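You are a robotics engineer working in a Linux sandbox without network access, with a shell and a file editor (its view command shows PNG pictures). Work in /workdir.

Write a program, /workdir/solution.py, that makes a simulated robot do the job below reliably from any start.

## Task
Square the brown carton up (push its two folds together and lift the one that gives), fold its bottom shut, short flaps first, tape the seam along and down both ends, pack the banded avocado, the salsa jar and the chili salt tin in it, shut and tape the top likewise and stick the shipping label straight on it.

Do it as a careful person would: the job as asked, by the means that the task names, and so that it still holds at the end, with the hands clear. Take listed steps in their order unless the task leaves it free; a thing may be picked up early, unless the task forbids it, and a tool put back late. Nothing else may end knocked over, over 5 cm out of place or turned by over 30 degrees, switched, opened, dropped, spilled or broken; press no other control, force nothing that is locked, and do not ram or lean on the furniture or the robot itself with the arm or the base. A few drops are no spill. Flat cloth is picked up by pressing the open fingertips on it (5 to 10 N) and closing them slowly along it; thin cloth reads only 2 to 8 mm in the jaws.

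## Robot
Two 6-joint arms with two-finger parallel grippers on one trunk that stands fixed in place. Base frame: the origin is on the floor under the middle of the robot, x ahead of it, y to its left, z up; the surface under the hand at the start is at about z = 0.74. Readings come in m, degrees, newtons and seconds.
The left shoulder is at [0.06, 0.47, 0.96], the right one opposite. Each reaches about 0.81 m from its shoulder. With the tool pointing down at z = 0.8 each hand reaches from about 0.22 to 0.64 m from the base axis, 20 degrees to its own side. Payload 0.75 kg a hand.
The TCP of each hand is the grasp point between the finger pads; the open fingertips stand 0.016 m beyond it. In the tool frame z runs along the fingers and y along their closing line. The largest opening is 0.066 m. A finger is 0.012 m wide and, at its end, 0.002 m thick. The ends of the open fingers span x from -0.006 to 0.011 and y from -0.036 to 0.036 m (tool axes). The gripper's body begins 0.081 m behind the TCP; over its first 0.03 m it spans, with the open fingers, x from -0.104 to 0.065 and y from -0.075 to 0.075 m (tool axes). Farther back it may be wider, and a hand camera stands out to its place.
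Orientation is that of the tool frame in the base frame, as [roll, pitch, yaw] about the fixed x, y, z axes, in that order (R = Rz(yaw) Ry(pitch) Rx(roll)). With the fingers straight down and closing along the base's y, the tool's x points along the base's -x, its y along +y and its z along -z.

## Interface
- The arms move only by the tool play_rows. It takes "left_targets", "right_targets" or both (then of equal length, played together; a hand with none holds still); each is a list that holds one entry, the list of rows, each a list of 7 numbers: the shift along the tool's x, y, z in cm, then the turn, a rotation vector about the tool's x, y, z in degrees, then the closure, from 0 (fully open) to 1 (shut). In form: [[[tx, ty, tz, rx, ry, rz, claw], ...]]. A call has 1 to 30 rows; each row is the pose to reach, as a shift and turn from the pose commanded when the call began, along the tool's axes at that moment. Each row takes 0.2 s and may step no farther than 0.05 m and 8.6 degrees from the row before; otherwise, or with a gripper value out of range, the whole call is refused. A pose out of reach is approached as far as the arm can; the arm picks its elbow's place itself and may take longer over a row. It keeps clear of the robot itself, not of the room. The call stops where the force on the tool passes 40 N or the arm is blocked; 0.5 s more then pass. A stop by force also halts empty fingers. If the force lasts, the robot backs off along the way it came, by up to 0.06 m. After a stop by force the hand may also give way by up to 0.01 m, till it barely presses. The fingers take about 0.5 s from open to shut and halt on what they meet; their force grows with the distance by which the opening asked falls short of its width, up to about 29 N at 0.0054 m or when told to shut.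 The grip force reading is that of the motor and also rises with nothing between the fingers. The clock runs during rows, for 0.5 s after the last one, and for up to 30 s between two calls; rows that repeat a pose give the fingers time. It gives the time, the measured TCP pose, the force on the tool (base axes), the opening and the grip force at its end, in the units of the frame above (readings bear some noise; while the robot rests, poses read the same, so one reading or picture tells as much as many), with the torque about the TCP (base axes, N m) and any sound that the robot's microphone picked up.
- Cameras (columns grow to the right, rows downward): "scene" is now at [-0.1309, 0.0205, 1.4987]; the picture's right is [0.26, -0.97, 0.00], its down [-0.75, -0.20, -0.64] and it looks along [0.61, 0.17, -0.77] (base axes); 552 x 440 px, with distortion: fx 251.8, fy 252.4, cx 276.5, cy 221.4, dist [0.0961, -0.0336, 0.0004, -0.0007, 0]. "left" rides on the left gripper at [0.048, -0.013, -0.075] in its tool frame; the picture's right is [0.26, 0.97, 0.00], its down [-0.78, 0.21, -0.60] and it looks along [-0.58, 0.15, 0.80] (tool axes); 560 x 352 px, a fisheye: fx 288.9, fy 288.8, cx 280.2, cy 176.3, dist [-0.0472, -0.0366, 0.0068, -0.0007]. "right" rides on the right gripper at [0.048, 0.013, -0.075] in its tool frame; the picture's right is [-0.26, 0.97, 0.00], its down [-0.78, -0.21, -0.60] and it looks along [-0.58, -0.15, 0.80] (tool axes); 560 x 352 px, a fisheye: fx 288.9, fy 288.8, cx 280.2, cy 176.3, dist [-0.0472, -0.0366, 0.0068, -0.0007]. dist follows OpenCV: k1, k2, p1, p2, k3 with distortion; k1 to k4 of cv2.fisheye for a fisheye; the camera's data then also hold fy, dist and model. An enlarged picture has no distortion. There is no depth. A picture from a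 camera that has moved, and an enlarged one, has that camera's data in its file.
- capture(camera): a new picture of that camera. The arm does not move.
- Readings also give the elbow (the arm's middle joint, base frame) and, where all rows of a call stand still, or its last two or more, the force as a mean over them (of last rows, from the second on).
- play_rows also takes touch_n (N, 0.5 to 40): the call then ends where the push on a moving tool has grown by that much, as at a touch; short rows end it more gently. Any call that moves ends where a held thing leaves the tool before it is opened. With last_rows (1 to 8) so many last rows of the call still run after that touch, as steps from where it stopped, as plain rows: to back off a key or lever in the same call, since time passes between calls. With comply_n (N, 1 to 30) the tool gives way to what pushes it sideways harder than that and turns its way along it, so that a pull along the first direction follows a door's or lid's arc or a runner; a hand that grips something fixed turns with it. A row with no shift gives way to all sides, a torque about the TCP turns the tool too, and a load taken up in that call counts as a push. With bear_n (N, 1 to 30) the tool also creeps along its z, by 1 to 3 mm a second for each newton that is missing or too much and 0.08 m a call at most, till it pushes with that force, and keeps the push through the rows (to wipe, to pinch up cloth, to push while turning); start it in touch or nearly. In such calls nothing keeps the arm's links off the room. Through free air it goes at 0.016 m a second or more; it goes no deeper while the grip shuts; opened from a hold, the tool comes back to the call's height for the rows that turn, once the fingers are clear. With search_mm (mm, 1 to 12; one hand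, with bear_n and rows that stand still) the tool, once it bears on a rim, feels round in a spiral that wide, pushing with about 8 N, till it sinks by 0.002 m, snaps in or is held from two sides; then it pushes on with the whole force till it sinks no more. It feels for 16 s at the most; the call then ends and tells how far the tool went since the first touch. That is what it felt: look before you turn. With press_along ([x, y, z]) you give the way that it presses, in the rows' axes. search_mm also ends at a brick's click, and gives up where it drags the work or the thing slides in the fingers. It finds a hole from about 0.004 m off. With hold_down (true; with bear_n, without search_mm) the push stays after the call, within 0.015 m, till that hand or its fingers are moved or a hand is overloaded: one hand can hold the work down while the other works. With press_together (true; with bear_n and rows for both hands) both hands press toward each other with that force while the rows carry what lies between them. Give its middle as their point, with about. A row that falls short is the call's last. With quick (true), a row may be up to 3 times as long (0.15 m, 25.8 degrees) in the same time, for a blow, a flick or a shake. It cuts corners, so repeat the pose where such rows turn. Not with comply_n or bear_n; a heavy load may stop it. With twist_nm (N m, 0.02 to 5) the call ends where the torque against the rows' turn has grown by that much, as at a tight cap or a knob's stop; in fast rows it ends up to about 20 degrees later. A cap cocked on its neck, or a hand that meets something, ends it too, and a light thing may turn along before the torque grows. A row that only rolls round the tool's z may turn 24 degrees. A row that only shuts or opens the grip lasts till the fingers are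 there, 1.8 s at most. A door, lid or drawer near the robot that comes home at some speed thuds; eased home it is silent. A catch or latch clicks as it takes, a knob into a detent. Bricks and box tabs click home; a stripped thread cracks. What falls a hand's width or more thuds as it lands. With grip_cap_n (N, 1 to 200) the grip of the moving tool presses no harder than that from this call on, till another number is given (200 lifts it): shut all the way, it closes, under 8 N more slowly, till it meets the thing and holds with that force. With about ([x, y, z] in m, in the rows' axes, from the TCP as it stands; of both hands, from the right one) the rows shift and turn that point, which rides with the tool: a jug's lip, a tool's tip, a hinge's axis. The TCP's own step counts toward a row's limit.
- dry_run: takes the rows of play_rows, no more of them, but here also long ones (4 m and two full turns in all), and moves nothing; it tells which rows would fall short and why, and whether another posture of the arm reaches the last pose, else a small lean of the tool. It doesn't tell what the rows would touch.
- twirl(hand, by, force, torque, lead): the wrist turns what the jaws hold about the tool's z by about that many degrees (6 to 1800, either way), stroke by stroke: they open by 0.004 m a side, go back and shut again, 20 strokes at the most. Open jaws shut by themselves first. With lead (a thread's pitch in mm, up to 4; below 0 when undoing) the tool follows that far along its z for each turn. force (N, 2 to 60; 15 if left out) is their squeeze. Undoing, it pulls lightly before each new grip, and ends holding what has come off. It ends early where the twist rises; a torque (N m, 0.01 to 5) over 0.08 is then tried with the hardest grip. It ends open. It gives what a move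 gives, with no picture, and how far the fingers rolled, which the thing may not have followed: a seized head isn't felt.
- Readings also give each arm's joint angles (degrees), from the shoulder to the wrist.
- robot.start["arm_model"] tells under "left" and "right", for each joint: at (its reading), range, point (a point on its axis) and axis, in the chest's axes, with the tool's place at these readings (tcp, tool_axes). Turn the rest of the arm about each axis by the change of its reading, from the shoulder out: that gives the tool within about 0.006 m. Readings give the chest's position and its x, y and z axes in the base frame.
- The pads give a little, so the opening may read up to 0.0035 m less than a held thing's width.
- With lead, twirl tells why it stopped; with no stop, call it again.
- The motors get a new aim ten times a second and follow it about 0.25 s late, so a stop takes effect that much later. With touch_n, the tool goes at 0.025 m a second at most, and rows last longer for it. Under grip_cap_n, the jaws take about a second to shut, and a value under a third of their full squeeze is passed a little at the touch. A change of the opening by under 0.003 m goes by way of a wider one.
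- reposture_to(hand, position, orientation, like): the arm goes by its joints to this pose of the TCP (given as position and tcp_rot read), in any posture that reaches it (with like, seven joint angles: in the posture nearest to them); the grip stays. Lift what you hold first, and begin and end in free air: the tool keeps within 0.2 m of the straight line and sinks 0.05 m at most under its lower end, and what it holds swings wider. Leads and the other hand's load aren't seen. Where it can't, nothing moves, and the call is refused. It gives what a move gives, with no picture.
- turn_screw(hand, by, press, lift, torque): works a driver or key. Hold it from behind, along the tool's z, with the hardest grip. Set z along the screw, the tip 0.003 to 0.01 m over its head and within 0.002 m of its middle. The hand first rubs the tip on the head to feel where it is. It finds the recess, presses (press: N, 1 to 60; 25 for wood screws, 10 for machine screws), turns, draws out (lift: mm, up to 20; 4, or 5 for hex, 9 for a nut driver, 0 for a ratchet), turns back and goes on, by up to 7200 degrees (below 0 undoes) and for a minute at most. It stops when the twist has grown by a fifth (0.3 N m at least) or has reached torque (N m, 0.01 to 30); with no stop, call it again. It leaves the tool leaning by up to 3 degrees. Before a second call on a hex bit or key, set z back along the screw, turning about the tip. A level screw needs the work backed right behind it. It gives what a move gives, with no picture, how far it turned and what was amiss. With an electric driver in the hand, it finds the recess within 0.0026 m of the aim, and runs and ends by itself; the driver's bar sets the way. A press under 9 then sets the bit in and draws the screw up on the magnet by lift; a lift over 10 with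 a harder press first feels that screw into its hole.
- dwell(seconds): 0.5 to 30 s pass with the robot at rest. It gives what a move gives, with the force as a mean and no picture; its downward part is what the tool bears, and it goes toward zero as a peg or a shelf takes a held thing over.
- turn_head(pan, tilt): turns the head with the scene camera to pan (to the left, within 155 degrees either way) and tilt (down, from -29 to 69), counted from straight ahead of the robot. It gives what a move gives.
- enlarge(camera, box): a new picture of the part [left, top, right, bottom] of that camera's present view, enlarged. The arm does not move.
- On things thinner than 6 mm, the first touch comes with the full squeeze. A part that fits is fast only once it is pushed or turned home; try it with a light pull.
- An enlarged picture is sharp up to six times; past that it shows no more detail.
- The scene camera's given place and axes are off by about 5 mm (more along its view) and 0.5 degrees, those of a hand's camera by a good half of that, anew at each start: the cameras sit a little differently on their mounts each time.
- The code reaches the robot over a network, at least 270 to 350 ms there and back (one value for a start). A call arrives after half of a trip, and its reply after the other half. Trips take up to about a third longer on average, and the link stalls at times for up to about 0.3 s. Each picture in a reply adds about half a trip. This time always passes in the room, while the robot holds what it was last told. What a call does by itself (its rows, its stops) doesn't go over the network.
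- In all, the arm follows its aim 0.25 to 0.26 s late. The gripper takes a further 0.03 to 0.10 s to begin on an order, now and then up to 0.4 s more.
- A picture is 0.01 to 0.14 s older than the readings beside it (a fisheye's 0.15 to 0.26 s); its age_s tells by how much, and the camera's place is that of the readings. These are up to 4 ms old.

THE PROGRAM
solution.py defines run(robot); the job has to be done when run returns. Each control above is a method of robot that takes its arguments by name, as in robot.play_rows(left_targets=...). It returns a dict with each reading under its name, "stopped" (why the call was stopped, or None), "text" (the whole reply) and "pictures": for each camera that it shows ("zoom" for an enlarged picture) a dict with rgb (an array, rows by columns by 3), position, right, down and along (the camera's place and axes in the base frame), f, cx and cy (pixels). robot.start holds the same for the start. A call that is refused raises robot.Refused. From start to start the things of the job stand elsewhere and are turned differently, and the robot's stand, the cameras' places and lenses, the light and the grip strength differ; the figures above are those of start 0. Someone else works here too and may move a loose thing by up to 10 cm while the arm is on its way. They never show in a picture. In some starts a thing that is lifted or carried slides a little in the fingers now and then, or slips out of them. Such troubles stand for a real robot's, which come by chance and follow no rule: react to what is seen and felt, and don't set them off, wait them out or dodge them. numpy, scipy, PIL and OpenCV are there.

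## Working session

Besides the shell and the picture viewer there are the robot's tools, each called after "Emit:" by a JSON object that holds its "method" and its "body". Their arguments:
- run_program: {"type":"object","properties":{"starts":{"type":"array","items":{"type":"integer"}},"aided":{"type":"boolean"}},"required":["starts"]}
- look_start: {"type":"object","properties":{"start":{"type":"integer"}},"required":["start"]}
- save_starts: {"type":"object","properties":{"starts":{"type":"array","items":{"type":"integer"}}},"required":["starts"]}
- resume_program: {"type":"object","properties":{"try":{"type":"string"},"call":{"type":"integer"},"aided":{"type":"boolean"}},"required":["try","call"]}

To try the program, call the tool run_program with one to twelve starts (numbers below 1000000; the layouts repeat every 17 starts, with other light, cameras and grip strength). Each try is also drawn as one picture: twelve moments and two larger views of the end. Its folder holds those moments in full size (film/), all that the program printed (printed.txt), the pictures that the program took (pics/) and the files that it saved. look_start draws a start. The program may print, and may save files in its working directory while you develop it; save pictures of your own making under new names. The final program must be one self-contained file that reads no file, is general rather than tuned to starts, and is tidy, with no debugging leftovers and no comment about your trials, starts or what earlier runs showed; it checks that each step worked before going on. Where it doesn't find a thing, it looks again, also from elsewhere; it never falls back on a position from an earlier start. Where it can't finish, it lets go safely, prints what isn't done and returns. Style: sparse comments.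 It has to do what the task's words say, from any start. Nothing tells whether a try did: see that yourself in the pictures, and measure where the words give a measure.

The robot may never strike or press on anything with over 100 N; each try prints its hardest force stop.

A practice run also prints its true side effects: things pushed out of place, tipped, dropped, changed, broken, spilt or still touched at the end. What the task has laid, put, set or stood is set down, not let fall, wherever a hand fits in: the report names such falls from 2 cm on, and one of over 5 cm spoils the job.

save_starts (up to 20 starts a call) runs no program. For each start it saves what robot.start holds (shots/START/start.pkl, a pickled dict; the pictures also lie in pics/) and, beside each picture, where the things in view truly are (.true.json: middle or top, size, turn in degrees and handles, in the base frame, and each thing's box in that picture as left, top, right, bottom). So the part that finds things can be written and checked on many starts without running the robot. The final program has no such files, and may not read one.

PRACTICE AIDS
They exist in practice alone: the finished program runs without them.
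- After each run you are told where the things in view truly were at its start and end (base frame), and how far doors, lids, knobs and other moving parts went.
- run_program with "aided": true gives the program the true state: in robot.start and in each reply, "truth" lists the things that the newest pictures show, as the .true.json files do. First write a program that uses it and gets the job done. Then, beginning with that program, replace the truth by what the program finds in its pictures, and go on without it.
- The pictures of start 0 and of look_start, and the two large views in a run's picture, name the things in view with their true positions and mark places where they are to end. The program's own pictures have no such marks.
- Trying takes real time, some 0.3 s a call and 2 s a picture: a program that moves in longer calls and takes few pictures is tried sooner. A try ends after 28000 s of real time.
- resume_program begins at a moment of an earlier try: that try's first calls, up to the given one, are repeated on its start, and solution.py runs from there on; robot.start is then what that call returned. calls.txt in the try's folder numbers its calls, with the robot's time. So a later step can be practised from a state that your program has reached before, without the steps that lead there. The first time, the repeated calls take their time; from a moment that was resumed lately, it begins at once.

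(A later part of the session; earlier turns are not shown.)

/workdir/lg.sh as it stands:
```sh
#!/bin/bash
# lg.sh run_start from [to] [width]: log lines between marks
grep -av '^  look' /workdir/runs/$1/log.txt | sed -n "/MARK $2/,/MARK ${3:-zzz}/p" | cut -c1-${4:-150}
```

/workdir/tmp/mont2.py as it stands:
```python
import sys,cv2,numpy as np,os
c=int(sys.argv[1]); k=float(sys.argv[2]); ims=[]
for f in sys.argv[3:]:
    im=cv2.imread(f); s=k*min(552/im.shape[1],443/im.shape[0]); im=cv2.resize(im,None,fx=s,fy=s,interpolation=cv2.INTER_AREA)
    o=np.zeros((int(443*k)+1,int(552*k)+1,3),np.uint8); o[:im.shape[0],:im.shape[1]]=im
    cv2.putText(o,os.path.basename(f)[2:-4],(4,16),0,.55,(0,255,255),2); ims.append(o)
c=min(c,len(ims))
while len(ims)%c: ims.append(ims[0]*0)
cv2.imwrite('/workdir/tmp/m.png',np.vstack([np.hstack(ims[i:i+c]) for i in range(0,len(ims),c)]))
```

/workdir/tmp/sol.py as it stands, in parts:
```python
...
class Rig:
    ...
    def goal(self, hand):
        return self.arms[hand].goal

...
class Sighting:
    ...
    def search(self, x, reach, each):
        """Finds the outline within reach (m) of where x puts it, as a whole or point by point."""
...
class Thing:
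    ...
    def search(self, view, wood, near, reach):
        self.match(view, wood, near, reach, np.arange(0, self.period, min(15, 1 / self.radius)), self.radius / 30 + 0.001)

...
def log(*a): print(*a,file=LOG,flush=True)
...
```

```bash
cd /workdir && ./lg.sh 083_start85 fold_top tape_top 170 | head -90; grep -n "enlarge" runs/083_start85/calls.txt | tail -32 | cut -c1-120
```

```text
MARK fold_top call 462 t 1121 21:24:35
  pinch 21.7 r(410,-639,759)e(2,-0,-1)F(-4,1,5) C(427,-106,792) y-31 t90 w=89 kb=90 kt=48
  gunfit 0.85 b53 (-53,-18,-8) goal (399,-360,893) est (399,-358,893) true (399,-358,887) dR (-1,-1,0) grip (-59,-17,-5) F (-0,1,-0) g21.7 C(427,-106,792) y-31 t90 kt=48 
  sight_gun True
  hold_flaps_shut l(339,-136,851)e(-5,1,1)F(-3,1,21) r(415,-387,1069)e(-1,1,-3)F(-2,0,-2) C(427,-106,792) y-31 t90 lt=90 w=89 ft=90 kt=90 lb=90 fb=90 kb=90
   t goal (141,0,-50) est (138,0,-51) true (137,7,-57) dR (4,1,-0) grip (-59,-18,-6) F (-15,-1,-6) g21.7 C(427,-106,792) y-31 t90 lt=90 w=89 ft=90 kt=90 lb=90 fb=90 kb=90
   #487 heard: rip
   t goal (116,0,-36) est (94,2,-39) true (109,4,-54) dR (1,-1,6) grip (-61,-16,-5) F (20,-0,-6) g23.0 C(427,-106,792) y-31 t90 lt=90 w=89 ft=90 kt=90 lb=90 fb=90 kb=90
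   #488 heard: snap, rip, rip
   t goal (86,0,26) est (85,-2,22) true (88,-1,11) dR (1,-1,2) grip (-62,-18,-4) F (17,3,-1) g21.9 C(427,-106,792) y-31 t90 lt=90 w=89 ft=90 kt=90 lb=90 fb=90 kb=90
   #489 heard: rip, rip, rip
   t goal (-10,0,12) est (-11,1,15) true (-19,-1,10) dR (0,-2,-2) grip (-60,-17,-4) F (8,3,9) g22.0 C(427,-106,792) y-31 t90 lt=90 w=89 ft=90 kt=90 lb=90 fb=90 kb=90
   #491 heard: rip, rip
   t goal (-74,-0,12) est (-73,-3,5) true (-56,-6,10) dR (1,-2,6) grip (-56,-13,-3) F (-1,-8,-1) g22.6 C(427,-106,792) y-31 t90 ft=90 lt=90 w=89 fb=90 kt=90 lb=90
   #492 heard: rip
   t goal (-122,-0,-7) est (-123,-1,-11) true (-123,-3,-15) dR (-1,-2,0) grip (-55,-13,-3) F (1,-10,-1) g21.7 C(427,-106,792) y-31 t90 ft=90 lt=90 kt=90 fb=90 w=89 lb=90 
   #495 heard: snap, rip, snap, rip
   t goal (-116,0,-50) est (-112,-2,-53) true (-120,1,-72) dR (-3,0,-5) grip (-57,-14,-4) F (-7,4,0) g23.0 C(427,-106,792) y-31 t90 ft=90 lt=90 kt=90 fb=90 w=89 lb=90 kb=
   t goal (-116,0,-54) est (-113,1,-52) true (-128,0,-65) dR (-2,-1,-5) grip (-58,-15,-3) F (-7,13,-4) g23.0 C(427,-106,792) y-31 t90 ft=90 lt=90 kt=90 fb=90 w=89 lb=90 k
   #497 heard: snap
   t goal (-151,-0,40) est (-151,-0,38) true (-167,2,26) dR (-2,-0,-5) grip (-59,-16,-3) F (-0,2,-10) g22.8 C(427,-107,792) y-31 t90 ft=90 lt=90 kt=90 fb=90 w=89 lb=90 kb
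  run_tape True
  release r(439,-453,759)e(4,0,2)F(1,1,-1) C(427,-107,792) y-31 t90 w=90 kb=90 kt=90 fb=90 ft=90 lb=90 lt=90
  carton (384,-169,843) y-31.0 s-0.5 (86,49,86,39) 0.32  |  kt=90 w=90 rt=90 lt=90 ft=90 kb=90
  carton (396,-169,843) y-31.7 s-0.5 (90,90,90,90) 0.49  |  kt=90 w=90 rt=90 lt=90 ft=90 kb=90
  tape_shows False
  pinch 21.9 r(450,-455,759)e(1,1,-0)F(-5,-0,3) C(427,-107,792) y-31 t90 w=90 rt=90 kb=90 kt=90 fb=90 ft=90 lb=90 lt=90
  gunfit 0.86 b53 (-48,-17,-8) goal (400,-360,898) est (399,-358,897) true (396,-360,891) dR (-3,-1,0) grip (-54,-17,-5) F (-1,1,-0) g21.9 C(427,-107,792) y-31 t90 kt=90 
  sight_gun True
  hold_flaps_shut l(346,-133,851)e(1,5,1)F(-4,8,23) r(417,-388,1069)e(1,1,-3)F(-0,0,-3) C(428,-109,792) y-31 t90 lt=90 w=90 ft=90 kt=90 lb=90 fb=90 kb=90
   t goal (140,0,-50) est (138,0,-50) true (134,-4,-61) dR (-2,-1,-0) grip (-60,-17,-6) F (-14,-1,-6) g21.9 C(429,-109,792) y-31 t90 lt=90 w=90 ft=90 kt=90 lb=90 fb=90 kb
   #537 heard: rip
   t goal (115,-0,-36) est (97,4,-42) true (112,3,-62) dR (0,-1,6) grip (-61,-16,-5) F (21,-0,-6) g23.2 C(429,-109,792) y-31 t90 lt=90 w=90 ft=90 kt=90 lb=90 fb=90 kb=90
   #538 heard: snap, rip
   t goal (86,0,26) est (84,1,24) true (84,4,10) dR (2,-0,1) grip (-62,-18,-5) F (16,3,-1) g21.9 C(429,-109,792) y-31 t90 lt=90 w=90 ft=90 kt=90 lb=90 fb=90 kb=90
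   #539 heard: rip, rip, rip, rip
   t goal (-10,0,12) est (-10,2,17) true (-29,-0,9) dR (1,-2,-6) grip (-60,-18,-4) F (7,3,10) g23.0 C(429,-109,792) y-31 t90 lt=90 w=90 ft=90 kt=90 lb=90 fb=90 kb=90
   #541 heard: rip, rip
   t goal (-74,-0,12) est (-70,-4,8) true (-51,-8,10) dR (1,-3,6) grip (-55,-14,-3) F (-0,-8,0) g22.8 C(429,-109,792) y-31 t90 ft=90 lt=90 w=90 kt=90 fb=90 lb=90
   #544 heard: rip, rip
   t goal (-122,-0,-7) est (-125,1,-12) true (-120,-3,-16) dR (-1,-2,1) grip (-54,-13,-3) F (1,-5,-2) g21.9 C(429,-110,792) y-31 t90 ft=90 lt=90 kt=90 fb=90 w=90 lb=90 kb
   #545 heard: snap, rip, snap, rip
   t goal (-116,-0,-50) est (-113,-1,-54) true (-119,-1,-75) dR (-2,-1,-6) grip (-56,-15,-4) F (-8,5,-1) g23.0 C(429,-110,792) y-31 t90 ft=90 lt=90 kt=90 fb=90 w=90 lb=90
   t goal (-116,0,-54) est (-115,2,-52) true (-128,1,-69) dR (-2,-1,-5) grip (-58,-15,-4) F (-6,13,-3) g23.0 C(429,-110,792) y-31 t90 ft=90 lt=90 kt=90 fb=90 w=90 lb=90 k
   #547 heard: snap
   t goal (-151,-0,40) est (-150,0,38) true (-164,2,24) dR (-2,-1,-5) grip (-58,-16,-3) F (-0,2,-10) g22.8 C(429,-110,792) y-31 t90 ft=90 lt=90 kt=90 fb=90 w=90 lb=90 kb=
  run_tape True
  release r(443,-455,758)e(2,-1,1)F(-1,1,-4) C(429,-110,792) y-31 t90 w=90 kb=90 kt=90 fb=90 ft=90 lb=90 lt=90
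  carton (398,-172,843) y-31.8 s-0.8 (90,90,90,90) 0.50  |  kt=90 w=90 rt=90 lt=90 ft=90 kb=90
  carton (398,-172,843) y-31.8 s-0.8 (90,90,90,90) 0.50  |  kt=90 w=90 rt=90 lt=90 ft=90 kb=90
  tape_shows False
  pinch 21.9 r(450,-457,759)e(1,-1,-0)F(-5,-1,4) C(429,-110,792) y-31 t90 w=90 rt=90 kb=90 kt=90 fb=90 ft=90 lb=90 lt=90
  gunfit 0.85 b53 (-49,-18,-8) goal (400,-364,897) est (399,-363,897) true (397,-365,891) dR (-3,-1,0) grip (-54,-17,-6) F (-2,0,-2) g21.7 C(429,-110,792) y-31 t90 kt=90 
  sight_gun True
  hold_flaps_shut l(347,-135,851)e(-1,5,1)F(-4,6,22) r(418,-393,1070)e(1,0,-2)F(-3,-0,-4) C(430,-112,792) y-31 t90 lt=90 w=90 ft=90 kt=90 lb=90 fb=90 kb=90
   t goal (141,0,-50) est (140,0,-50) true (137,-4,-56) dR (-2,-1,-0) grip (-55,-17,-6) F (-14,-1,-6) g21.7 C(430,-112,792) y-31 t90 lt=90 w=90 ft=90 kt=90 lb=90 fb=90 kb
   #588 heard: rip
   t goal (115,-0,-36) est (96,5,-40) true (113,4,-56) dR (0,-1,6) grip (-57,-16,-5) F (22,-1,-6) g23.0 C(430,-113,792) y-31 t90 lt=90 w=90 ft=90 kt=90 lb=90 fb=90 kb=90
   #589 heard: snap, rip
   t goal (85,-0,26) est (86,-2,21) true (88,-5,10) dR (-3,-1,1) grip (-57,-17,-5) F (16,2,-1) g21.9 C(430,-113,792) y-31 t90 lt=90 w=90 ft=90 kt=90 lb=90 fb=90 kb=90
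   #590 heard: rip, rip, rip, rip
   t goal (-10,0,12) est (-11,1,15) true (-20,1,10) dR (2,-2,-3) grip (-56,-18,-4) F (8,3,8) g22.0 C(430,-113,792) y-31 t90 lt=90 w=90 ft=90 kt=90 lb=90 fb=90 kb=90
   #592 heard: rip
   t goal (-74,0,12) est (-73,-4,6) true (-55,-6,10) dR (2,-2,6) grip (-53,-13,-4) F (-1,-8,-1) g22.6 C(430,-113,792) y-31 t90 ft=90 lt=90 w=90 kt=90 fb=90 lb=90
   #595 heard: rip
   t goal (-122,-0,-7) est (-123,0,-10) true (-122,1,-13) dR (-1,-1,0) grip (-51,-14,-3) F (-1,-6,-1) g21.7 C(431,-113,792) y-31 t90 ft=90 lt=90 kt=90 fb=90 w=90 lb=90 kb
   #596 heard: rip, snap, rip
   t goal (-115,0,-50) est (-110,-3,-54) true (-119,0,-72) dR (-2,-0,-5) grip (-52,-15,-4) F (-6,2,-0) g23.0 C(431,-113,792) y-31 t90 ft=90 lt=90 kt=90 fb=90 w=90 lb=90 k
   t goal (-115,0,-54) est (-110,2,-51) true (-126,2,-64) dR (-2,-1,-5) grip (-53,-15,-3) F (-6,12,-3) g23.0 C(431,-113,792) y-31 t90 ft=90 lt=90 kt=90 fb=90 w=90 lb=90 k
   #598 heard: snap
   t goal (-150,-0,40) est (-149,-0,38) true (-164,2,27) dR (-1,-1,-5) grip (-54,-16,-3) F (1,2,-10) g22.8 C(431,-113,792) y-31 t90 ft=90 lt=90 kt=90 fb=90 w=90 lb=90 kb=
  run_tape True
  release r(443,-454,759)e(3,0,2)F(-1,1,-0) C(431,-113,792) y-31 t90 w=90 kb=90 kt=90 fb=90 ft=90 lb=90 lt=90
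  carton (402,-177,843) y-31.9 s-2.5 (90,90,90,90) 0.48  |  kt=90 w=90 rt=90 lt=90 ft=90 kb=90
  carton (402,-177,843) y-31.9 s-2.5 (90,90,90,90) 0.48  |  kt=90 w=90 rt=90 lt=90 ft=90 kb=90
  tape_shows True
MARK tape_top call 614 t 1520 21:33:25
444:444 1070.8 s enlarge
461:461 1121.2 s enlarge
462:462 1122.8 s enlarge
463:463 1123.4 s enlarge
464:464 1124.4 s enlarge
468:468 1135.3 s enlarge
469:469 1136.1 s enlarge
479:479 1159.8 s enlarge
511:511 1254.8 s enlarge
512:512 1256.7 s enlarge
513:513 1257.4 s enlarge
514:514 1258.2 s enlarge
518:518 1269.3 s enlarge
519:519 1270.1 s enlarge
529:529 1293.5 s enlarge
561:561 1387.5 s enlarge
562:562 1389.2 s enlarge
563:563 1389.7 s enlarge
564:564 1390.6 s enlarge
568:568 1401.5 s enlarge
569:569 1402.5 s enlarge
580:580 1426.9 s enlarge
612:612 1520.7 s enlarge
613:613 1522.0 s enlarge
614:614 1522.6 s enlarge
615:615 1523.2 s enlarge
616:616 1524.3 s enlarge
617:617 1525.0 s enlarge
630:630 1560.0 s enlarge
661:661 1628.5 s enlarge
662:662 1629.5 s enlarge
663:663 1630.2 s enlarge
```

```bash
cd /workdir && python3 tmp/zz.py 083_start85 512 562 613 >/dev/null; python3 tmp/mont2.py 3 0.6 tmp/z_512.png tmp/z_562.png tmp/z_613.png; cat tmp/zz.py
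```

```text
exec(open('/workdir/tmp/data.py').read())
d=sys.argv[1]
for c in sys.argv[2:]:
    v=zoom(d,int(c),corr(d) if callable(corr) else None)
    cv2.imwrite('/workdir/tmp/z_%s.png'%c,(255*(v.rgb[...,::-1]/255)**.75).astype(np.uint8))
```

View /workdir/tmp/m.png

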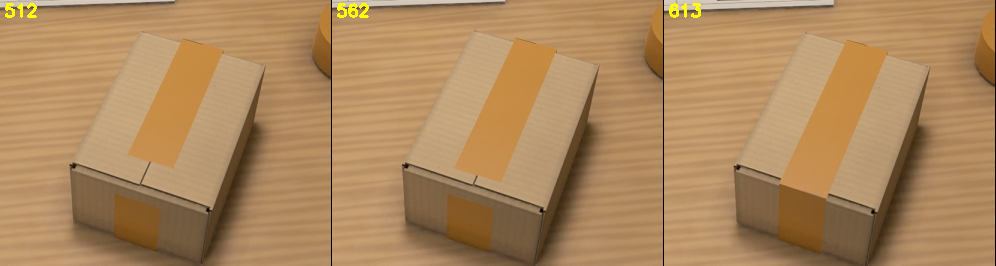

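```bash
cd /workdir && cat tmp/tz.py; python3 tmp/tz.py 083 | cut -c1-220
```

```text
import re,sys,glob
for d in sorted(sum([glob.glob('runs/%s_start*'%r) for r in sys.argv[1:]],[])):
    cur=[];snd='';step=''
    for l in open(d+'/log.txt',errors='ignore'):
        if 'gunfit' in l: cur=[];snd=''
        m=re.search(r'^   t goal.*est \((.*?)\) true \((.*?)\) dR \((.*?)\) grip \((.*?)\)',l)
        if 'heard' in l: snd+=''.join(w[0] for w in re.findall('rip|snap',l))
        if m:
            e,t,r,g=[[int(x) for x in s.split(',')] for s in m.groups()]; cur.append((e,t,snd)); snd=''
        if 'run_tape' in l and len(cur)==9: print(d[5:8],d[14:],*['s%d e(%d,%d) t(%d,%d) %-5s'%(k,cur[k][0][0],cur[k][0][2],cur[k][1][0],cur[k][1][2],cur[k][2]) for k in (2,5,6,7)],l.split()[1][0],end=' ')
        if 'run_tape' in l and 'False' in l: print()
        if 'tape_shows' in l: print(l.split()[1][0])
083 76 s2 e(85,22) t(89,17) r     s5 e(-122,-12) t(-121,-12) r     s6 e(-107,-60) t(-116,-77) r     s7 e(-111,-60) t(-128,-71)       T T
083 76 s2 e(84,21) t(89,17) r     s5 e(-123,-9) t(-123,-11) rr    s6 e(-106,-53) t(-116,-68) rsr   s7 e(-106,-53) t(-123,-63)       T T
083 78 s2 e(85,24) t(86,21) rr    s5 e(-123,-12) t(-125,-9) rr    s6 e(-111,-60) t(-118,-66) r     s7 e(-108,-59) t(-124,-67)       T T
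083 79 s2 e(84,23) t(90,16) r     s5 e(-123,-13) t(-117,-8) rr    s6 e(-114,-62) t(-114,-64) r     s7 e(-111,-60) t(-120,-66)       T T
083 79 s2 e(85,23) t(90,18) r     s5 e(-124,-10) t(-119,-4) rr    s6 e(-112,-55) t(-113,-55) rsr   s7 e(-107,-56) t(-117,-60) s     T T
083 81 s2 e(87,21) t(90,21) rr    s5 e(-123,-13) t(-119,-9) rr    s6 e(-111,-63) t(-112,-66) r     s7 e(-109,-60) t(-119,-65)       T T
083 81 s2 e(86,22) t(90,22) r     s5 e(-122,-11) t(-119,-8) rr    s6 e(-110,-55) t(-113,-60) rsr   s7 e(-103,-53) t(-115,-59) rs    T T
083 82 s2 e(85,23) t(86,21) r     s5 e(-122,-11) t(-126,-16) r     s6 e(-109,-61) t(-118,-73) r     s7 e(-109,-59) t(-126,-69)       T T
083 82 s2 e(85,21) t(88,18) r     s5 e(-124,-12) t(-129,-18) rr    s6 e(-112,-55) t(-122,-69) rsr   s7 e(-107,-52) t(-126,-64)       T T
083 84 s2 e(85,24) t(89,17) rr    s5 e(-121,-12) t(-123,-15) rr    s6 e(-110,-60) t(-118,-73) r     s7 e(-109,-59) t(-126,-70)       T T
083 84 s2 e(85,21) t(87,16) r     s5 e(-123,-10) t(-124,-14) rr    s6 e(-111,-52) t(-117,-63) rsr   s7 e(-106,-51) t(-122,-62) rs    T T
083 85 s2 e(86,22) t(89,12) r     s5 e(-122,-10) t(-121,-13) r     s6 e(-111,-61) t(-121,-80) r     s7 e(-116,-58) t(-131,-71)       T T
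083 85 s2 e(85,22) t(88,11) srr   s5 e(-123,-11) t(-123,-15) r     s6 e(-112,-53) t(-120,-72) srsr  s7 e(-113,-52) t(-128,-65)       T F
083 85 s2 e(84,24) t(84,10) sr    s5 e(-125,-12) t(-120,-16) rr    s6 e(-113,-54) t(-119,-75) srsr  s7 e(-115,-52) t(-128,-69)       T F
083 85 s2 e(86,21) t(88,10) sr    s5 e(-123,-10) t(-122,-13) r     s6 e(-110,-54) t(-119,-72) rsr   s7 e(-110,-51) t(-126,-64)       T T
083 86 s2 e(85,22) t(89,18) r     s5 e(-122,-11) t(-124,-14) rr    s6 e(-111,-61) t(-118,-72) r     s7 e(-110,-60) t(-127,-70)       T T
083 86 s2 e(85,23) t(89,18) r     s5 e(-122,-10) t(-123,-12) rr    s6 e(-111,-51) t(-118,-62) rsr   s7 e(-105,-51) t(-121,-61) rs    T T
083 87 s2 e(84,25) t(91,17) r     s5 e(-123,-8) t(-117,-9) r     s6 e(-112,-57) t(-117,-72) r     s7 e(-114,-56) t(-124,-67)       T T
083 88 s2 e(85,22) t(87,20) r     s5 e(-123,-11) t(-126,-22) rr    s6 e(-105,-59) t(-116,-82) r     s7 e(-107,-57) t(-129,-73)       T T
083 88 s2 e(85,23) t(89,23) r     s5 e(-124,-11) t(-129,-21)       s6 e(-105,-53) t(-117,-74)       s7 e(-102,-50) t(-125,-66)       F 
083 88 s2 e(85,22) t(88,21) rr    s5 e(-123,-11) t(-127,-20) r     s6 e(-104,-52) t(-115,-73) r     s7 e(-101,-51) t(-123,-67) sr    T T
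083 89 s2 e(86,20) t(95,15) r     s5 e(-122,-12) t(-112,-6) r     s6 e(-109,-61) t(-110,-68) r     s7 e(-112,-60) t(-116,-65)       T T
083 89 s2 e(85,22) t(92,17) r     s5 e(-122,-10) t(-112,-4)       s6 e(-108,-52) t(-110,-58) rsr   s7 e(-108,-55) t(-113,-59) s     T T
083 90 s2 e(86,22) t(89,17) r     s5 e(-122,-11) t(-121,-10) r     s6 e(-111,-60) t(-118,-68) r     s7 e(-111,-58) t(-124,-64)       T T
083 90 s2 e(84,22) t(86,16) rr    s5 e(-123,-11) t(-120,-8) r     s6 e(-109,-53) t(-118,-63) rsr   s7 e(-107,-52) t(-122,-60) rs    T T
```

```bash
cd /workdir && cat > tmp/tz2.py <<'E'
import re,sys,glob
for d in sorted(sum([glob.glob('runs/%s_start*'%r) for r in sys.argv[1:]],[])):
    cur=[];snd='';step=''
    for l in open(d+'/log.txt',errors='ignore'):
        if 'gunfit' in l: cur=[];snd=''; gf=re.search(r'gunfit \S+ b\d+ (\S+) goal \S+ est \((.*?)\) true \((.*?)\)',l)
        m=re.search(r'^   t goal.*est \((.*?)\) true \((.*?)\) dR \((.*?)\) grip \((.*?)\) F \((.*?)\)',l)
        if 'heard' in l: snd+=''.join(w[0] for w in re.findall('rip|snap',l))
        if m:
            e,t,r,g,F=[[int(x) for x in s.split(',')] for s in m.groups()]; cur.append((e,t,snd,r,g,F)); snd=''
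        if 'run_tape' in l and len(cur)==9:
            print(d[5:8],d[14:],'dz%3d'%(int(gf.group(3).split(',')[2])-int(gf.group(2).split(',')[2])),*['s%d e(%4d,%3d) t(%4d,%3d,%3d) r%2d g(%d,%d) Fz%2d %-4s'%(k,cur[k][0][0],cur[k][0][2],*cur[k][1],cur[k][3][2],*cur[k][4][:2],cur[k][5][2],cur[k][2]) for k in (3,4,5)],l.split()[1][0],end=' ')
        if 'run_tape' in l and 'False' in l: print()
        if 'tape_shows' in l: print(l.split()[1][0])
E
python3 tmp/tz2.py 082 083 | cut -c1-220
```

```text
082 57 dz  1 s3 e( -13,  8) t( -16, -1,  9) r-1 g(-54,-18) Fz 6 rrr  s4 e( -67,  9) t( -63, -7, 10) r 1 g(-55,-16) Fz 0 rrr  s5 e(-119,-10) t(-120, -6,-16) r-1 g(-56,-15) Fz 1 rr   T T
082 57 dz  4 s3 e( -13,  8) t( -15, -5, 10) r-1 g(-55,-18) Fz 4 rrr  s4 e( -70,  9) t( -69, -8, 10) r 1 g(-57,-16) Fz 2 rrr  s5 e(-119,-10) t(-120, -7,-12) r 0 g(-57,-16) Fz 0 r    T T
082 58 dz  0 s3 e( -12, 10) t( -12, -9, 10) r-1 g(-52,-20) Fz 9 rrr  s4 e( -74,  6) t( -65,-11,  9) r 2 g(-54,-19) Fz-4 rrr  s5 e(-119, -9) t(-116, -7, -8) r 0 g(-54,-19) Fz 0 rr   T T
082 58 dz -1 s3 e( -12, 11) t( -13,-10, 10) r-1 g(-54,-20) Fz 7 rrr  s4 e( -73,  7) t( -65,-10,  9) r 2 g(-55,-19) Fz 0 rrr  s5 e(-116,-10) t(-114, -9,-10) r 0 g(-55,-19) Fz-2 rr   T T
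082 60 dz -4 s3 e( -11, 13) t( -16, -4, 11) r-2 g(-55,-21) Fz10 rrr  s4 e( -73,  7) t( -59, -5, 10) r 4 g(-54,-17) Fz 0 rr   s5 e(-120,-10) t(-119, -5,-15) r-1 g(-54,-16) Fz 0 rr   T T
082 60 dz -6 s3 e( -11, 14) t( -16,  3, 10) r-2 g(-55,-20) Fz 8 rrr  s4 e( -71,  6) t( -55, -4, 10) r 5 g(-53,-16) Fz 0 rr   s5 e(-119, -9) t(-119,  0,-15) r-1 g(-53,-16) Fz 0 r    T T
F
F
F
F
F
082 62 dz -3 s3 e( -10, 16) t(  -8,  5, 10) r 1 g(-52,-17) Fz 8 rrr  s4 e( -72,  7) t( -58,  1, 10) r 3 g(-51,-21) Fz-2 rr   s5 e(-120, -8) t(-111,  8, -1) r 2 g(-51,-21) Fz 0 rr   T T
082 62 dz -1 s3 e( -11, 13) t( -13,  3, 10) r 0 g(-49,-16) Fz 6 rrr  s4 e( -72,  5) t( -59,  0,  9) r 3 g(-49,-22) Fz 1 rr   s5 e(-120,-10) t(-114,  5, -4) r 1 g(-49,-21) Fz 0 rr   T T
082 67 dz  1 s3 e( -10,  9) t( -15,-11, 10) r-1 g(-53,-16) Fz 7 rrr  s4 e( -72,  5) t( -68,-11,  9) r 2 g(-52,-16) Fz-2 rrr  s5 e(-118,-10) t(-122,-11,-11) r-1 g(-51,-18) Fz-1 rr   T T
082 67 dz  0 s3 e( -12, 13) t( -19, -6, 10) r-2 g(-61,-17) Fz 8 rrr  s4 e( -72,  6) t( -58,-12, 10) r 4 g(-60,-16) Fz-1 rr   s5 e(-118,-10) t(-119, -9,-14) r-1 g(-58,-18) Fz 0 rr   T T
082 73 dz -4 s3 e( -10, 14) t( -13, -2, 10) r-1 g(-58,-19) Fz10 rrr  s4 e( -73,  4) t( -57, -2,  9) r 4 g(-56,-18) Fz-1 rr   s5 e(-120, -9) t(-117, -5, -7) r 1 g(-55,-18) Fz 0 r    T T
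083 76 dz  0 s3 e( -11, 11) t( -13, -5, 10) r-1 g(-56,-18) Fz 8 rrrr s4 e( -73,  4) t( -58, -2, 10) r 4 g(-55,-18) Fz-3 rr   s5 e(-122,-12) t(-121, -2,-12) r 0 g(-55,-18) Fz-2 r    T T
083 76 dz  0 s3 e( -13, 10) t( -17,  0, 10) r-1 g(-54,-18) Fz 6 rrr  s4 e( -76,  4) t( -62, -5, 10) r 4 g(-53,-17) Fz-1 rr   s5 e(-123, -9) t(-123,  3,-11) r 0 g(-53,-17) Fz-1 rr   T T
083 78 dz  0 s3 e( -13, 11) t( -16, -6, 10) r-1 g(-53,-16) Fz 8 rrr  s4 e( -73,  5) t( -68, -4,  9) r 2 g(-51,-17) Fz-2 rrr  s5 e(-123,-12) t(-125, -1, -9) r 0 g(-49,-18) Fz 0 rr   T T
083 79 dz -1 s3 e( -11, 13) t(  -9, -1, 10) r 1 g(-49,-18) Fz 8 rrr  s4 e( -73,  6) t( -61,  1, 10) r 2 g(-49,-21) Fz-1 rr   s5 e(-123,-13) t(-117,  2, -8) r 1 g(-49,-21) Fz 0 rr   T T
083 79 dz -1 s3 e( -12, 12) t( -12,  1, 10) r 0 g(-52,-16) Fz 5 rrr  s4 e( -74,  5) t( -64,  2,  9) r 2 g(-52,-21) Fz-1 rr   s5 e(-124,-10) t(-119,  6, -4) r 1 g(-51,-21) Fz-2 rr   T T
083 81 dz  2 s3 e( -12, 10) t(  -8, -5, 10) r 1 g(-52,-19) Fz 7 rrr  s4 e( -72,  5) t( -62, -5, 10) r 2 g(-54,-22) Fz-1 rrr  s5 e(-123,-13) t(-119, -3, -9) r 0 g(-54,-20) Fz-1 rr   T T
083 81 dz  4 s3 e( -12,  9) t(  -9, -1, 10) r 0 g(-53,-18) Fz 3 rrr  s4 e( -71,  6) t( -66, -4,  9) r 1 g(-54,-21) Fz 0 rrr  s5 e(-122,-11) t(-119, -1, -8) r 0 g(-55,-20) Fz-2 rr   T T
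083 82 dz  1 s3 e( -12,  9) t( -18,  1,  9) r-1 g(-55,-14) Fz 6 rrr  s4 e( -68, 11) t( -72, -6, 10) r 0 g(-54,-13) Fz 2 rrr  s5 e(-122,-11) t(-126, -6,-16) r 0 g(-53,-13) Fz-1 r    T T
083 82 dz  1 s3 e( -12, 10) t( -18,  0, 10) r-1 g(-54,-15) Fz 6 rrrr s4 e( -68, 11) t( -68, -3,  9) r 1 g(-54,-13) Fz 2 rrr  s5 e(-124,-12) t(-129, -2,-18) r-1 g(-52,-13) Fz 0 rr   T T
083 84 dz -3 s3 e( -11, 12) t( -14, -3, 10) r-1 g(-56,-18) Fz 9 rrr  s4 e( -72,  6) t( -62, -7,  9) r 4 g(-55,-15) Fz 1 rrr  s5 e(-121,-12) t(-123, -4,-15) r 0 g(-54,-15) Fz-1 rr   T T
083 84 dz -2 s3 e( -11, 12) t( -17, -6, 10) r-2 g(-58,-18) Fz 7 rrrr s4 e( -72,  7) t( -62,-11,  9) r 3 g(-57,-14) Fz 0 rr   s5 e(-123,-10) t(-124, -7,-14) r 0 g(-55,-15) Fz-2 rr   T T
083 85 dz -5 s3 e(  -9, 15) t( -19, -1, 10) r-3 g(-57,-18) Fz12 rrrr s4 e( -75,  5) t( -57, -2, 10) r 6 g(-54,-13) Fz-2 rr   s5 e(-122,-10) t(-121,  2,-13) r 0 g(-52,-14) Fz-1 r    T T
083 85 dz -6 s3 e( -11, 15) t( -19, -1, 10) r-2 g(-60,-17) Fz 9 rrr  s4 e( -73,  5) t( -56, -6, 10) r 6 g(-56,-13) Fz-1 rr   s5 e(-123,-11) t(-123, -3,-15) r 0 g(-55,-13) Fz-1 r    T F
083 85 dz -6 s3 e( -10, 17) t( -29,  0,  9) r-6 g(-60,-18) Fz10 rrrr s4 e( -70,  8) t( -51, -8, 10) r 6 g(-55,-14) Fz 0 rr   s5 e(-125,-12) t(-120, -3,-16) r 1 g(-54,-13) Fz-2 rr   T F
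083 85 dz -6 s3 e( -11, 15) t( -20,  1, 10) r-3 g(-56,-18) Fz 8 rrrr s4 e( -73,  6) t( -55, -6, 10) r 6 g(-53,-13) Fz-1 r    s5 e(-123,-10) t(-122,  1,-13) r 0 g(-51,-14) Fz-1 r    T T
083 86 dz -1 s3 e(  -9, 11) t( -14,-12, 10) r-1 g(-58,-15) Fz 9 rrrr s4 e( -71,  7) t( -65,-13,  9) r 3 g(-56,-12) Fz-2 rr   s5 e(-122,-11) t(-124,-12,-14) r 0 g(-56,-13) Fz-1 rr   T T
083 86 dz  0 s3 e( -11, 11) t( -17,-11, 10) r-1 g(-58,-16) Fz 6 rrr  s4 e( -71,  7) t( -63,-14,  9) r 4 g(-57,-12) Fz 0 rr   s5 e(-122,-10) t(-123,-14,-12) r 1 g(-57,-13) Fz-2 rr   T T
083 87 dz -4 s3 e( -11, 15) t( -12, -3, 10) r-1 g(-55,-21) Fz 8 rrrr s4 e( -76,  8) t( -59, -6, 10) r 4 g(-56,-18) Fz-2 rr   s5 e(-123, -8) t(-117, -2, -9) r 1 g(-55,-17) Fz-1 r    T T
083 88 dz -1 s3 e( -11, 10) t( -19, -7, 10) r-2 g(-60,-16) Fz 7 rrr  s4 e( -72,  6) t( -61,-13, 10) r 5 g(-59,-11) Fz-2 rrr  s5 e(-123,-11) t(-126,-10,-22) r-2 g(-61,-12) Fz 0 rr   T T
083 88 dz  1 s3 e( -12,  9) t( -15, -6, 10) r-1 g(-60,-17) Fz 5 rrrr s4 e( -72,  6) t( -62,-16,  9) r 4 g(-62,-12) Fz 0 rrr  s5 e(-124,-11) t(-129,-12,-21) r-1 g(-62,-12) Fz-2      F 
083 88 dz  1 s3 e( -12,  9) t( -17, -8,  9) r-1 g(-60,-16) Fz 7 rrrr s4 e( -72,  6) t( -61,-16, 10) r 5 g(-61,-11) Fz 0 rr   s5 e(-123,-11) t(-127,-14,-20) r-1 g(-61,-13) Fz-1 r    T T
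083 89 dz  0 s3 e(  -9, 12) t(  -4,  4, 10) r 0 g(-57,-22) Fz10 rrrr s4 e( -75,  1) t( -53, -1, 10) r 4 g(-59,-25) Fz-4 rr   s5 e(-122,-12) t(-112,  1, -6) r 1 g(-61,-24) Fz 0 r    T T
083 89 dz -1 s3 e(  -9, 13) t(  -5, -6, 10) r 0 g(-52,-22) Fz 7 rrr  s4 e( -75,  2) t( -51, -3, 10) r 5 g(-54,-25) Fz-2 rr   s5 e(-122,-10) t(-112,  0, -4) r 1 g(-54,-23) Fz-2      T T
083 90 dz -1 s3 e( -11, 12) t( -14,  0, 10) r-1 g(-55,-18) Fz 8 rrrr s4 e( -76,  5) t( -63, -2, 10) r 4 g(-54,-18) Fz-2 rr   s5 e(-122,-11) t(-121,  1,-10) r 0 g(-53,-19) Fz 0 r    T T
083 90 dz -1 s3 e( -11, 13) t( -14, -4, 10) r-1 g(-56,-18) Fz 7 rrr  s4 e( -74,  5) t( -63, -5,  9) r 3 g(-55,-18) Fz 0 rr   s5 e(-123,-11) t(-120, -2, -8) r 1 g(-54,-18) Fz-2 r    T T
```

```bash
cd /workdir && for d in runs/07[3-9]_start* runs/08*_start*; do [ -f $d/log.txt ] || continue; s=$(grep -a "SLIP\|left the tool" $d/log.txt | cut -c1-100 | tr '\n' '|'); g=$(grep -a gunfit $d/log.txt | awk '{print $2,$4}' | tr '\n' ' '); echo "$(basename $d) $g $s" | cut -c1-330; done
```

```text
073_start31  
074_start19  
075_start19  
076_start19  
077_start2  
077_start3  
077_start4 0.64 (455,-357,898)  
077_start6  
078_start2 0.85 (420,-333,893)  
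078_start3  
078_start4 0.69 (429,-345,895) 0.75 (310,-239,904)  
078_start6 0.86 (428,-327,890)  
079_start2 0.85 (-53,-18,-6) 0.88 (-52,-18,-6)  
079_start4 0.70 (-50,-18,-3) 0.70 (-49,-17,-3)  
079_start7 0.84 (-53,-18,-8) 0.88 (-61,-18,-8) 0.82 (-56,-18,-0) 0.86 (-58,-18,-5)  
079_start8 0.88 (-52,-18,-9) 0.87 (-52,-17,-11)  
080_start34 0.89 (-49,-18,-9) 0.88 (-51,-17,-11)  
080_start35 0.78 (-56,-18,-12) 0.79 (-56,-18,-12)     #535 stopped in row 4 (left hand): the held thing left the tool; the commanded pose is now the me|
080_start37 0.87 (-61,-18,-9) 0.80 (-58,-18,-9)  
080_start39  
081_start43 0.89 (-55,-18,-8) 0.80 (-52,-18,-7)  
081_start45 0.79 (-49,-18,-5) 0.85 (-49,-18,-3) 0.85 (-51,-18,-4)  
081_start46 0.84 (-58,-18,-7) 0.88 (-58,-18,-7)  
081_start47 0.88 (-53,-17,-4) 0.89 (-54,-17,-4)  
081_start48 0.90 (-53,-17,-9) 0.88 (-53,-17,-9) 0.89 (-54,-17,-9) 0.88 (-53,-18,-9)  
081_start49 0.88 (-52,-17,-8) 0.89 (-57,-18,-9)     #231 stopped in row 9 (right hand): the held thing left the tool; the commanded pose is now the m|   #529 heard: thud stopped in row 15 (right hand): the held thing left the tool; the commanded pose|
081_start50 0.79 (-53,-18,-10) 0.82 (-53,-17,-15) 0.81 (-53,-18,-14) 0.83 (-52,-17,-15)  
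081_start56 0.84 (-50,-18,-5) 0.89 (-50,-18,-6)  
082_start57 0.81 (-54,-17,-3) 0.80 (-56,-17,-4)  
082_start58 0.87 (-52,-18,-3) 0.88 (-53,-18,-4)     #542 stopped in row 3 (left hand): the held thing left the tool; the commanded pose is now the me|
082_start60 0.88 (-50,-18,-7) 0.89 (-49,-18,-7)  
082_start61 0.71 (-52,-18,-2) 0.72 (-52,-17,-2) 0.73 (-52,-17,-2) 0.73 (-58,-17,2)     #389 heard: thud stopped in row 5 (right hand): the held thing left the tool; the commanded pose |   SLIP tape gun ('(482,-681,786)', 'y17 t90')|
082_start62 0.90 (-46,-17,2) 0.91 (-47,-17,2) 0.88 (-46,-17,2)  
082_start65  
082_start67 0.88 (-53,-17,-4) 0.88 (-57,-17,-4)  
082_start73 0.85 (-53,-18,-4)  
083_start76 0.72 (-54,-18,-5) 0.70 (-53,-17,-4)  
083_start78 0.88 (-52,-17,-2) 0.63 (-55,-18,20)     #477 stopped in row 6 (right hand): the held thing left the tool; the commanded pose is now the m|   SLIP tape gun ('(602,-153,769)', 'y-126 t0')|
083_start79 0.92 (-46,-18,-1) 0.91 (-50,-17,2)  
083_start81 0.75 (-53,-17,-0) 0.77 (-54,-17,-1)  
083_start82 0.80 (-55,-17,-6) 0.79 (-54,-17,-8)  
083_start84 0.81 (-53,-17,-6) 0.91 (-54,-17,-9)  
083_start85 0.85 (-50,-18,-5) 0.85 (-53,-18,-8) 0.86 (-48,-17,-8) 0.85 (-49,-18,-8)  
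083_start86 0.79 (-56,-17,-9) 0.78 (-56,-17,-10)  
083_start87 0.86 (-50,-18,-5)     #477 stopped in row 4 (right hand): the held thing left the tool; the commanded pose is now the m|
083_start88 0.85 (-59,-18,-8) 0.87 (-60,-17,-10) 0.86 (-60,-18,-7)  
083_start89 0.81 (-55,-18,8) 0.80 (-49,-18,3)  
083_start90 0.85 (-53,-17,-2) 0.86 (-53,-17,-4)  
```

```bash
cd /workdir && ./lg.sh 083_start78 fold_top zzz 190 | head -40; ./lg.sh 082_start61 fold_bottom zzz 190 | cut -c1-190 | head -70
```

```text
MARK fold_top call 453 t 1022 21:23:19
  pinch 21.6 r(402,-622,758)e(2,-2,-1)F(-0,-0,2) C(421,-113,792) y-35 t90 w=89 kb=90 kt=48
  gunfit 0.63 b47 (-55,-18,20) goal (386,-361,890) est (385,-358,891) true (376,-357,892) dR (-2,-4,-1) grip (-53,-17,26) F (7,0,1) g21.6 C(421,-113,792) y-35 t90 kt=48 w=89 ft=44 lt=87 kb=9
  sight_gun True
  hold_flaps_shut l(331,-138,849)e(-5,-1,-1)F(-2,-3,23) r(391,-390,1071)e(-2,2,-1)F(4,1,-3) C(421,-113,792) y-35 t90 lt=90 w=89 ft=90 kt=90 lb=90 fb=90 kb=90
   t goal (141,-0,-50) est (138,-1,-49) true (131,-28,-46) dR (-2,-9,-1) grip (-53,-16,27) F (-11,-1,-4) g21.6 C(421,-113,792) y-35 t90 lt=90 w=89 ft=90 kt=90 lb=90 fb=90 kb=90
   #477 stopped in row 6 (right hand): the held thing left the tool; the commanded pose is now the measured one
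  release r(516,-262,977)e(0,0,1)F(4,0,-5) C(421,-113,792) y-35 t90 lt=90 ft=86 w=89 kt=85 lb=90 fb=90 kb=90
   SLIP tape gun ('(602,-153,769)', 'y-126 t0')
  carton (384,-171,843) y-34.5 s-2.0 (86,52,86,51) 0.54  |  kt=52 w=89 rt=87 ft=53 lt=88 kb=90
  carton (385,-171,843) y-34.8 s-4.5 (90,90,90,90) 0.44  |  kt=52 w=89 rt=87 ft=53 lt=88 kb=90
FAILED tape_top Failed('the right hand cannot work at [ 0.62 -0.1   0.88]') 
 l(295,470,1061)e(0,0,-1)F(5,-1,3) r(294,-469,1068)e(-1,1,6)F(6,0,4) C(421,-113,792) y-35 t90 kt=52 w=89 rt=87 ft=53 lt=88 kb=90
  release l(294,470,1060)e(-0,0,-2)F(4,0,3) C(421,-113,792) y-35 t90 kt=52 w=89 rt=87 ft=53 lt=88 kb=90
  release r(293,-470,1067)e(-2,0,5)F(5,-0,2) C(421,-113,792) y-35 t90 kt=52 w=89 rt=87 ft=53 lt=88 kb=90
MARK fold_bottom call 198 t 412 20:17:28
  pinch 21.7 r(398,-625,759)e(3,-1,0)F(-3,1,4) C(358,-226,861) y-33 t90 ft=2
  gunfit 0.71 b55 (-52,-18,-2) goal (417,-348,895) est (419,-347,898) true (416,-353,898) dR (0,-0,1) grip (-51,-19,-4) F (2,0,0) g21.7 C(358,-226,861) y-33 t90 fb=49 kb=50 lb=87 ft=2 w=89
  sight_gun True
  hold_flaps_shut l(346,-132,917)e(-5,-1,-2)F(1,-7,20) r(420,-384,1073)e(-1,-0,0)F(-0,0,-4) C(360,-224,861) y-33 t90 lb=90 w=89 fb=90 kb=90 kt=2
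   t goal (140,0,-50) est (142,-1,-45) true (142,-5,-44) dR (3,-0,0) grip (-51,-17,-6) F (-16,-1,-10) g21.7 C(359,-224,861) y-33 t90 lb=90 w=89 fb=90 kb=90 kt=2
   #222 heard: rip
   t goal (115,0,-36) est (96,4,-34) true (115,-5,-43) dR (-0,-2,7) grip (-53,-16,-5) F (26,-1,-2) g23.2 C(359,-224,861) y-33 t90 lb=90 w=89 fb=90 kb=90 kt=2
   #223 heard: rip
   t goal (86,0,26) est (88,-2,27) true (92,2,24) dR (7,0,1) grip (-54,-18,-3) F (20,3,3) g21.7 C(359,-224,861) y-33 t90 lb=90 w=89 fb=90 kb=90 kt=2
   #224 heard: rip, rip, rip
   t goal (-10,0,12) est (-7,-3,11) true (-6,-10,10) dR (-0,-1,0) grip (-53,-18,-3) F (9,4,7) g21.7 C(359,-224,861) y-33 t90 lb=90 w=89 fb=90 kb=90 kt=2
   #226 heard: rip, rip
   t goal (-74,0,12) est (-74,-4,5) true (-65,-6,10) dR (0,-1,2) grip (-52,-20,0) F (-0,-8,-4) g21.7 C(359,-224,861) y-33 t90 w=89 kb=90 lb=90 fb=90 kt=2
   #229 heard: rip
   t goal (-119,-0,-5) est (-117,0,-6) true (-116,0,-0) dR (-0,-1,1) grip (-51,-21,2) F (-1,2,0) g21.7 C(357,-228,861) y-33 t90 kb=90 w=89 lb=90 fb=90 kt=-2 ft=4
   #230 heard: rip
   t goal (-115,0,-58) est (-117,10,-23) true (-109,0,4) dR (-0,-4,7) grip (-49,-20,2) F (-13,10,13) g23.2 C(357,-228,861) y-33 t90 kb=90 w=89 lb=90 fb=90 kt=-2 ft=3
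   t goal (-115,0,-62) est (-124,28,-12) true (-105,-2,7) dR (-5,-10,7) grip (-48,-20,1) F (-14,17,23) g23.2 C(358,-229,861) y-33 t90 kb=90 w=89 lb=90 fb=90 kt=-2 ft=3
  run_tape True
   #236 heard: snap
  release r(403,-625,761)e(4,-3,4)F(-2,2,-2) C(359,-227,861) y-33 t90
  carton (403,-163,912) y-32.1 s-3.2 (86,56,86,29) 0.43 err(5,3) y+0.8 |  fb=90 rb=90 w=89 lb=90 kb=90
  carton (403,-163,912) y-32.2 s-2.5 (90,90,90,90) 0.54 err(5,3) y+0.8 |  fb=90 rb=90 w=89 lb=90 kb=90
  tape_shows False
  pinch 21.7 r(399,-617,759)e(2,-1,0)F(-4,2,3) C(359,-227,861) y-33 t90 fb=90
  gunfit 0.72 b55 (-52,-17,-2) goal (416,-348,895) est (419,-347,898) true (418,-352,898) dR (2,-0,1) grip (-52,-19,-5) F (-1,-1,0) g21.7 C(359,-227,861) y-33 t90 fb=90 w=89 kb=90 lb=90
  sight_gun True
  hold_flaps_shut l(350,-128,917)e(-2,3,-2)F(-3,7,18) r(421,-385,1072)e(0,-1,-1)F(-1,-0,-3) C(358,-230,861) y-33 t90 lb=90 w=89 kb=90 fb=90 kt=-2 ft=4
   t goal (140,-0,-50) est (143,-0,-43) true (143,-4,-43) dR (2,-1,0) grip (-52,-17,-5) F (-16,-2,-10) g21.7 C(358,-230,861) y-33 t90 lb=90 w=89 kb=90 fb=90 kt=-2 ft=4
   #273 heard: rip
   t goal (116,0,-36) est (96,5,-34) true (115,-1,-44) dR (-0,-1,7) grip (-53,-15,-5) F (21,-1,-4) g22.9 C(358,-231,861) y-33 t90 lb=90 w=89 kb=90 fb=90 kt=-3 ft=4
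   #274 heard: rip
   t goal (86,-0,26) est (89,-1,25) true (91,-11,22) dR (-3,-2,1) grip (-54,-17,-5) F (20,3,4) g21.7 C(357,-231,861) y-33 t90 lb=90 w=89 kb=90 fb=90 kt=-3 ft=4
   #275 heard: rip, rip, rip
   t goal (-10,-0,12) est (-10,-4,12) true (-9,-9,10) dR (1,-1,0) grip (-54,-18,-3) F (9,4,7) g21.7 C(357,-231,861) y-33 t90 lb=90 w=89 kb=90 fb=90 kt=-3 ft=4
   #277 heard: rip, rip
   t goal (-74,0,12) est (-75,-5,5) true (-63,-8,11) dR (1,-1,3) grip (-53,-21,-0) F (-0,-9,-4) g21.7 C(360,-228,861) y-33 t90 w=89 kb=90 lb=90 fb=90
   #280 heard: rip
   t goal (-119,-0,-5) est (-117,-1,-6) true (-115,-2,-0) dR (0,-1,1) grip (-50,-21,2) F (-1,2,0) g21.7 C(359,-229,861) y-33 t90 kb=90 w=89 lb=90 fb=90 ft=2
   #281 heard: rip
   t goal (-116,-0,-58) est (-117,11,-24) true (-108,-0,4) dR (-0,-5,8) grip (-50,-20,2) F (-13,11,13) g23.2 C(360,-229,861) y-33 t90 kb=90 w=89 lb=90 fb=90 ft=2
   t goal (-116,-0,-62) est (-123,26,-11) true (-108,-1,3) dR (-1,-9,5) grip (-47,-20,2) F (-14,15,23) g22.6 C(360,-229,861) y-33 t90 kb=90 w=89 lb=90 fb=90 ft=2
  run_tape True
   #288 heard: snap
  release r(403,-624,761)e(4,-2,5)F(-2,1,-1) C(362,-227,861) y-33 t90 w=89
  carton (405,-164,912) y-32.0 s-2.5 (90,90,90,90) 0.53 err(4,3) y+0.8 |  fb=90 rb=90 lb=90 w=89 kb=90
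  carton (405,-164,912) y-32.0 s-2.5 (90,90,90,90) 0.53 err(4,3) y+0.8 |  fb=90 rb=90 lb=90 w=89 kb=90
  tape_shows False
  pinch 21.7 r(397,-616,758)e(2,-0,-1)F(-4,4,2) C(362,-227,861) y-33 t90 fb=90
  gunfit 0.73 b55 (-52,-17,-2) goal (418,-350,895) est (419,-350,898) true (417,-357,898) dR (2,-1,1) grip (-51,-19,-5) F (-0,-0,2) g21.7 C(362,-227,861) y-33 t90 fb=90 kb=90 lb=90 w=89
  sight_gun True
  hold_flaps_shut l(351,-131,917)e(-3,2,-2)F(-1,-2,21) r(423,-386,1073)e(-1,-1,0)F(-1,0,-2) C(359,-233,861) y-33 t90 lb=90 w=89 kb=90 fb=90 kt=-3 ft=5
   t goal (140,0,-50) est (143,-1,-44) true (141,-8,-42) dR (-0,-1,-0) grip (-51,-16,-7) F (-16,-2,-9) g21.7 C(359,-233,861) y-33 t90 lb=90 w=89 kb=90 fb=90 kt=-3 ft=5
   #322 heard: rip
   t goal (115,0,-36) est (97,5,-34) true (116,-4,-43) dR (-0,-2,6) grip (-52,-16,-6) F (20,-1,-4) g22.9 C(359,-233,861) y-33 t90 lb=90 w=89 kb=90 fb=90 kt=-3 ft=5
   #323 heard: rip
   t goal (86,0,26) est (89,-1,26) true (90,-12,23) dR (-3,-2,1) grip (-54,-17,-6) F (19,3,3) g21.7 C(359,-233,861) y-33 t90 lb=90 w=89 kb=90 fb=90 kt=-3 ft=5
   #324 heard: rip, rip, rip
   t goal (-10,-0,12) est (-8,-4,11) true (-6,-11,10) dR (-3,-1,0) grip (-53,-18,-5) F (10,4,7) g21.7 C(359,-232,861) y-33 t90 lb=90 w=89 kb=90 fb=90 kt=-3 ft=4
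   #326 heard: rip, rip
   t goal (-74,-0,12) est (-74,-4,5) true (-67,-7,9) dR (-0,-1,1) grip (-52,-20,-1) F (-1,-7,-3) g21.7 C(362,-229,861) y-33 t90 w=89 kb=90 lb=90 fb=90
   #329 heard: rip
   t goal (-118,0,-5) est (-116,-0,-6) true (-114,-0,0) dR (0,-1,1) grip (-50,-21,1) F (-0,-0,-0) g21.7 C(360,-232,861) y-33 t90 kb=90 w=89 lb=90 fb=90 kt=-2 ft=4
   #330 heard: rip
   t goal (-115,-0,-58) est (-116,10,-22) true (-108,-0,4) dR (-0,-4,7) grip (-49,-20,1) F (-14,11,13) g23.2 C(361,-233,861) y-33 t90 kb=90 w=89 lb=90 fb=90 kt=-2 ft=4
   t goal (-116,-0,-62) est (-125,26,-12) true (-104,-3,7) dR (-4,-9,7) grip (-48,-19,1) F (-15,14,22) g23.5 C(361,-233,861) y-33 t90 kb=90 w=89 lb=90 fb=90 kt=-2 ft=4
  run_tape True
   #337 heard: snap
  release r(404,-624,760)e(5,-2,4)F(1,-0,-5) C(363,-229,861) y-33 t90 fb=90
```

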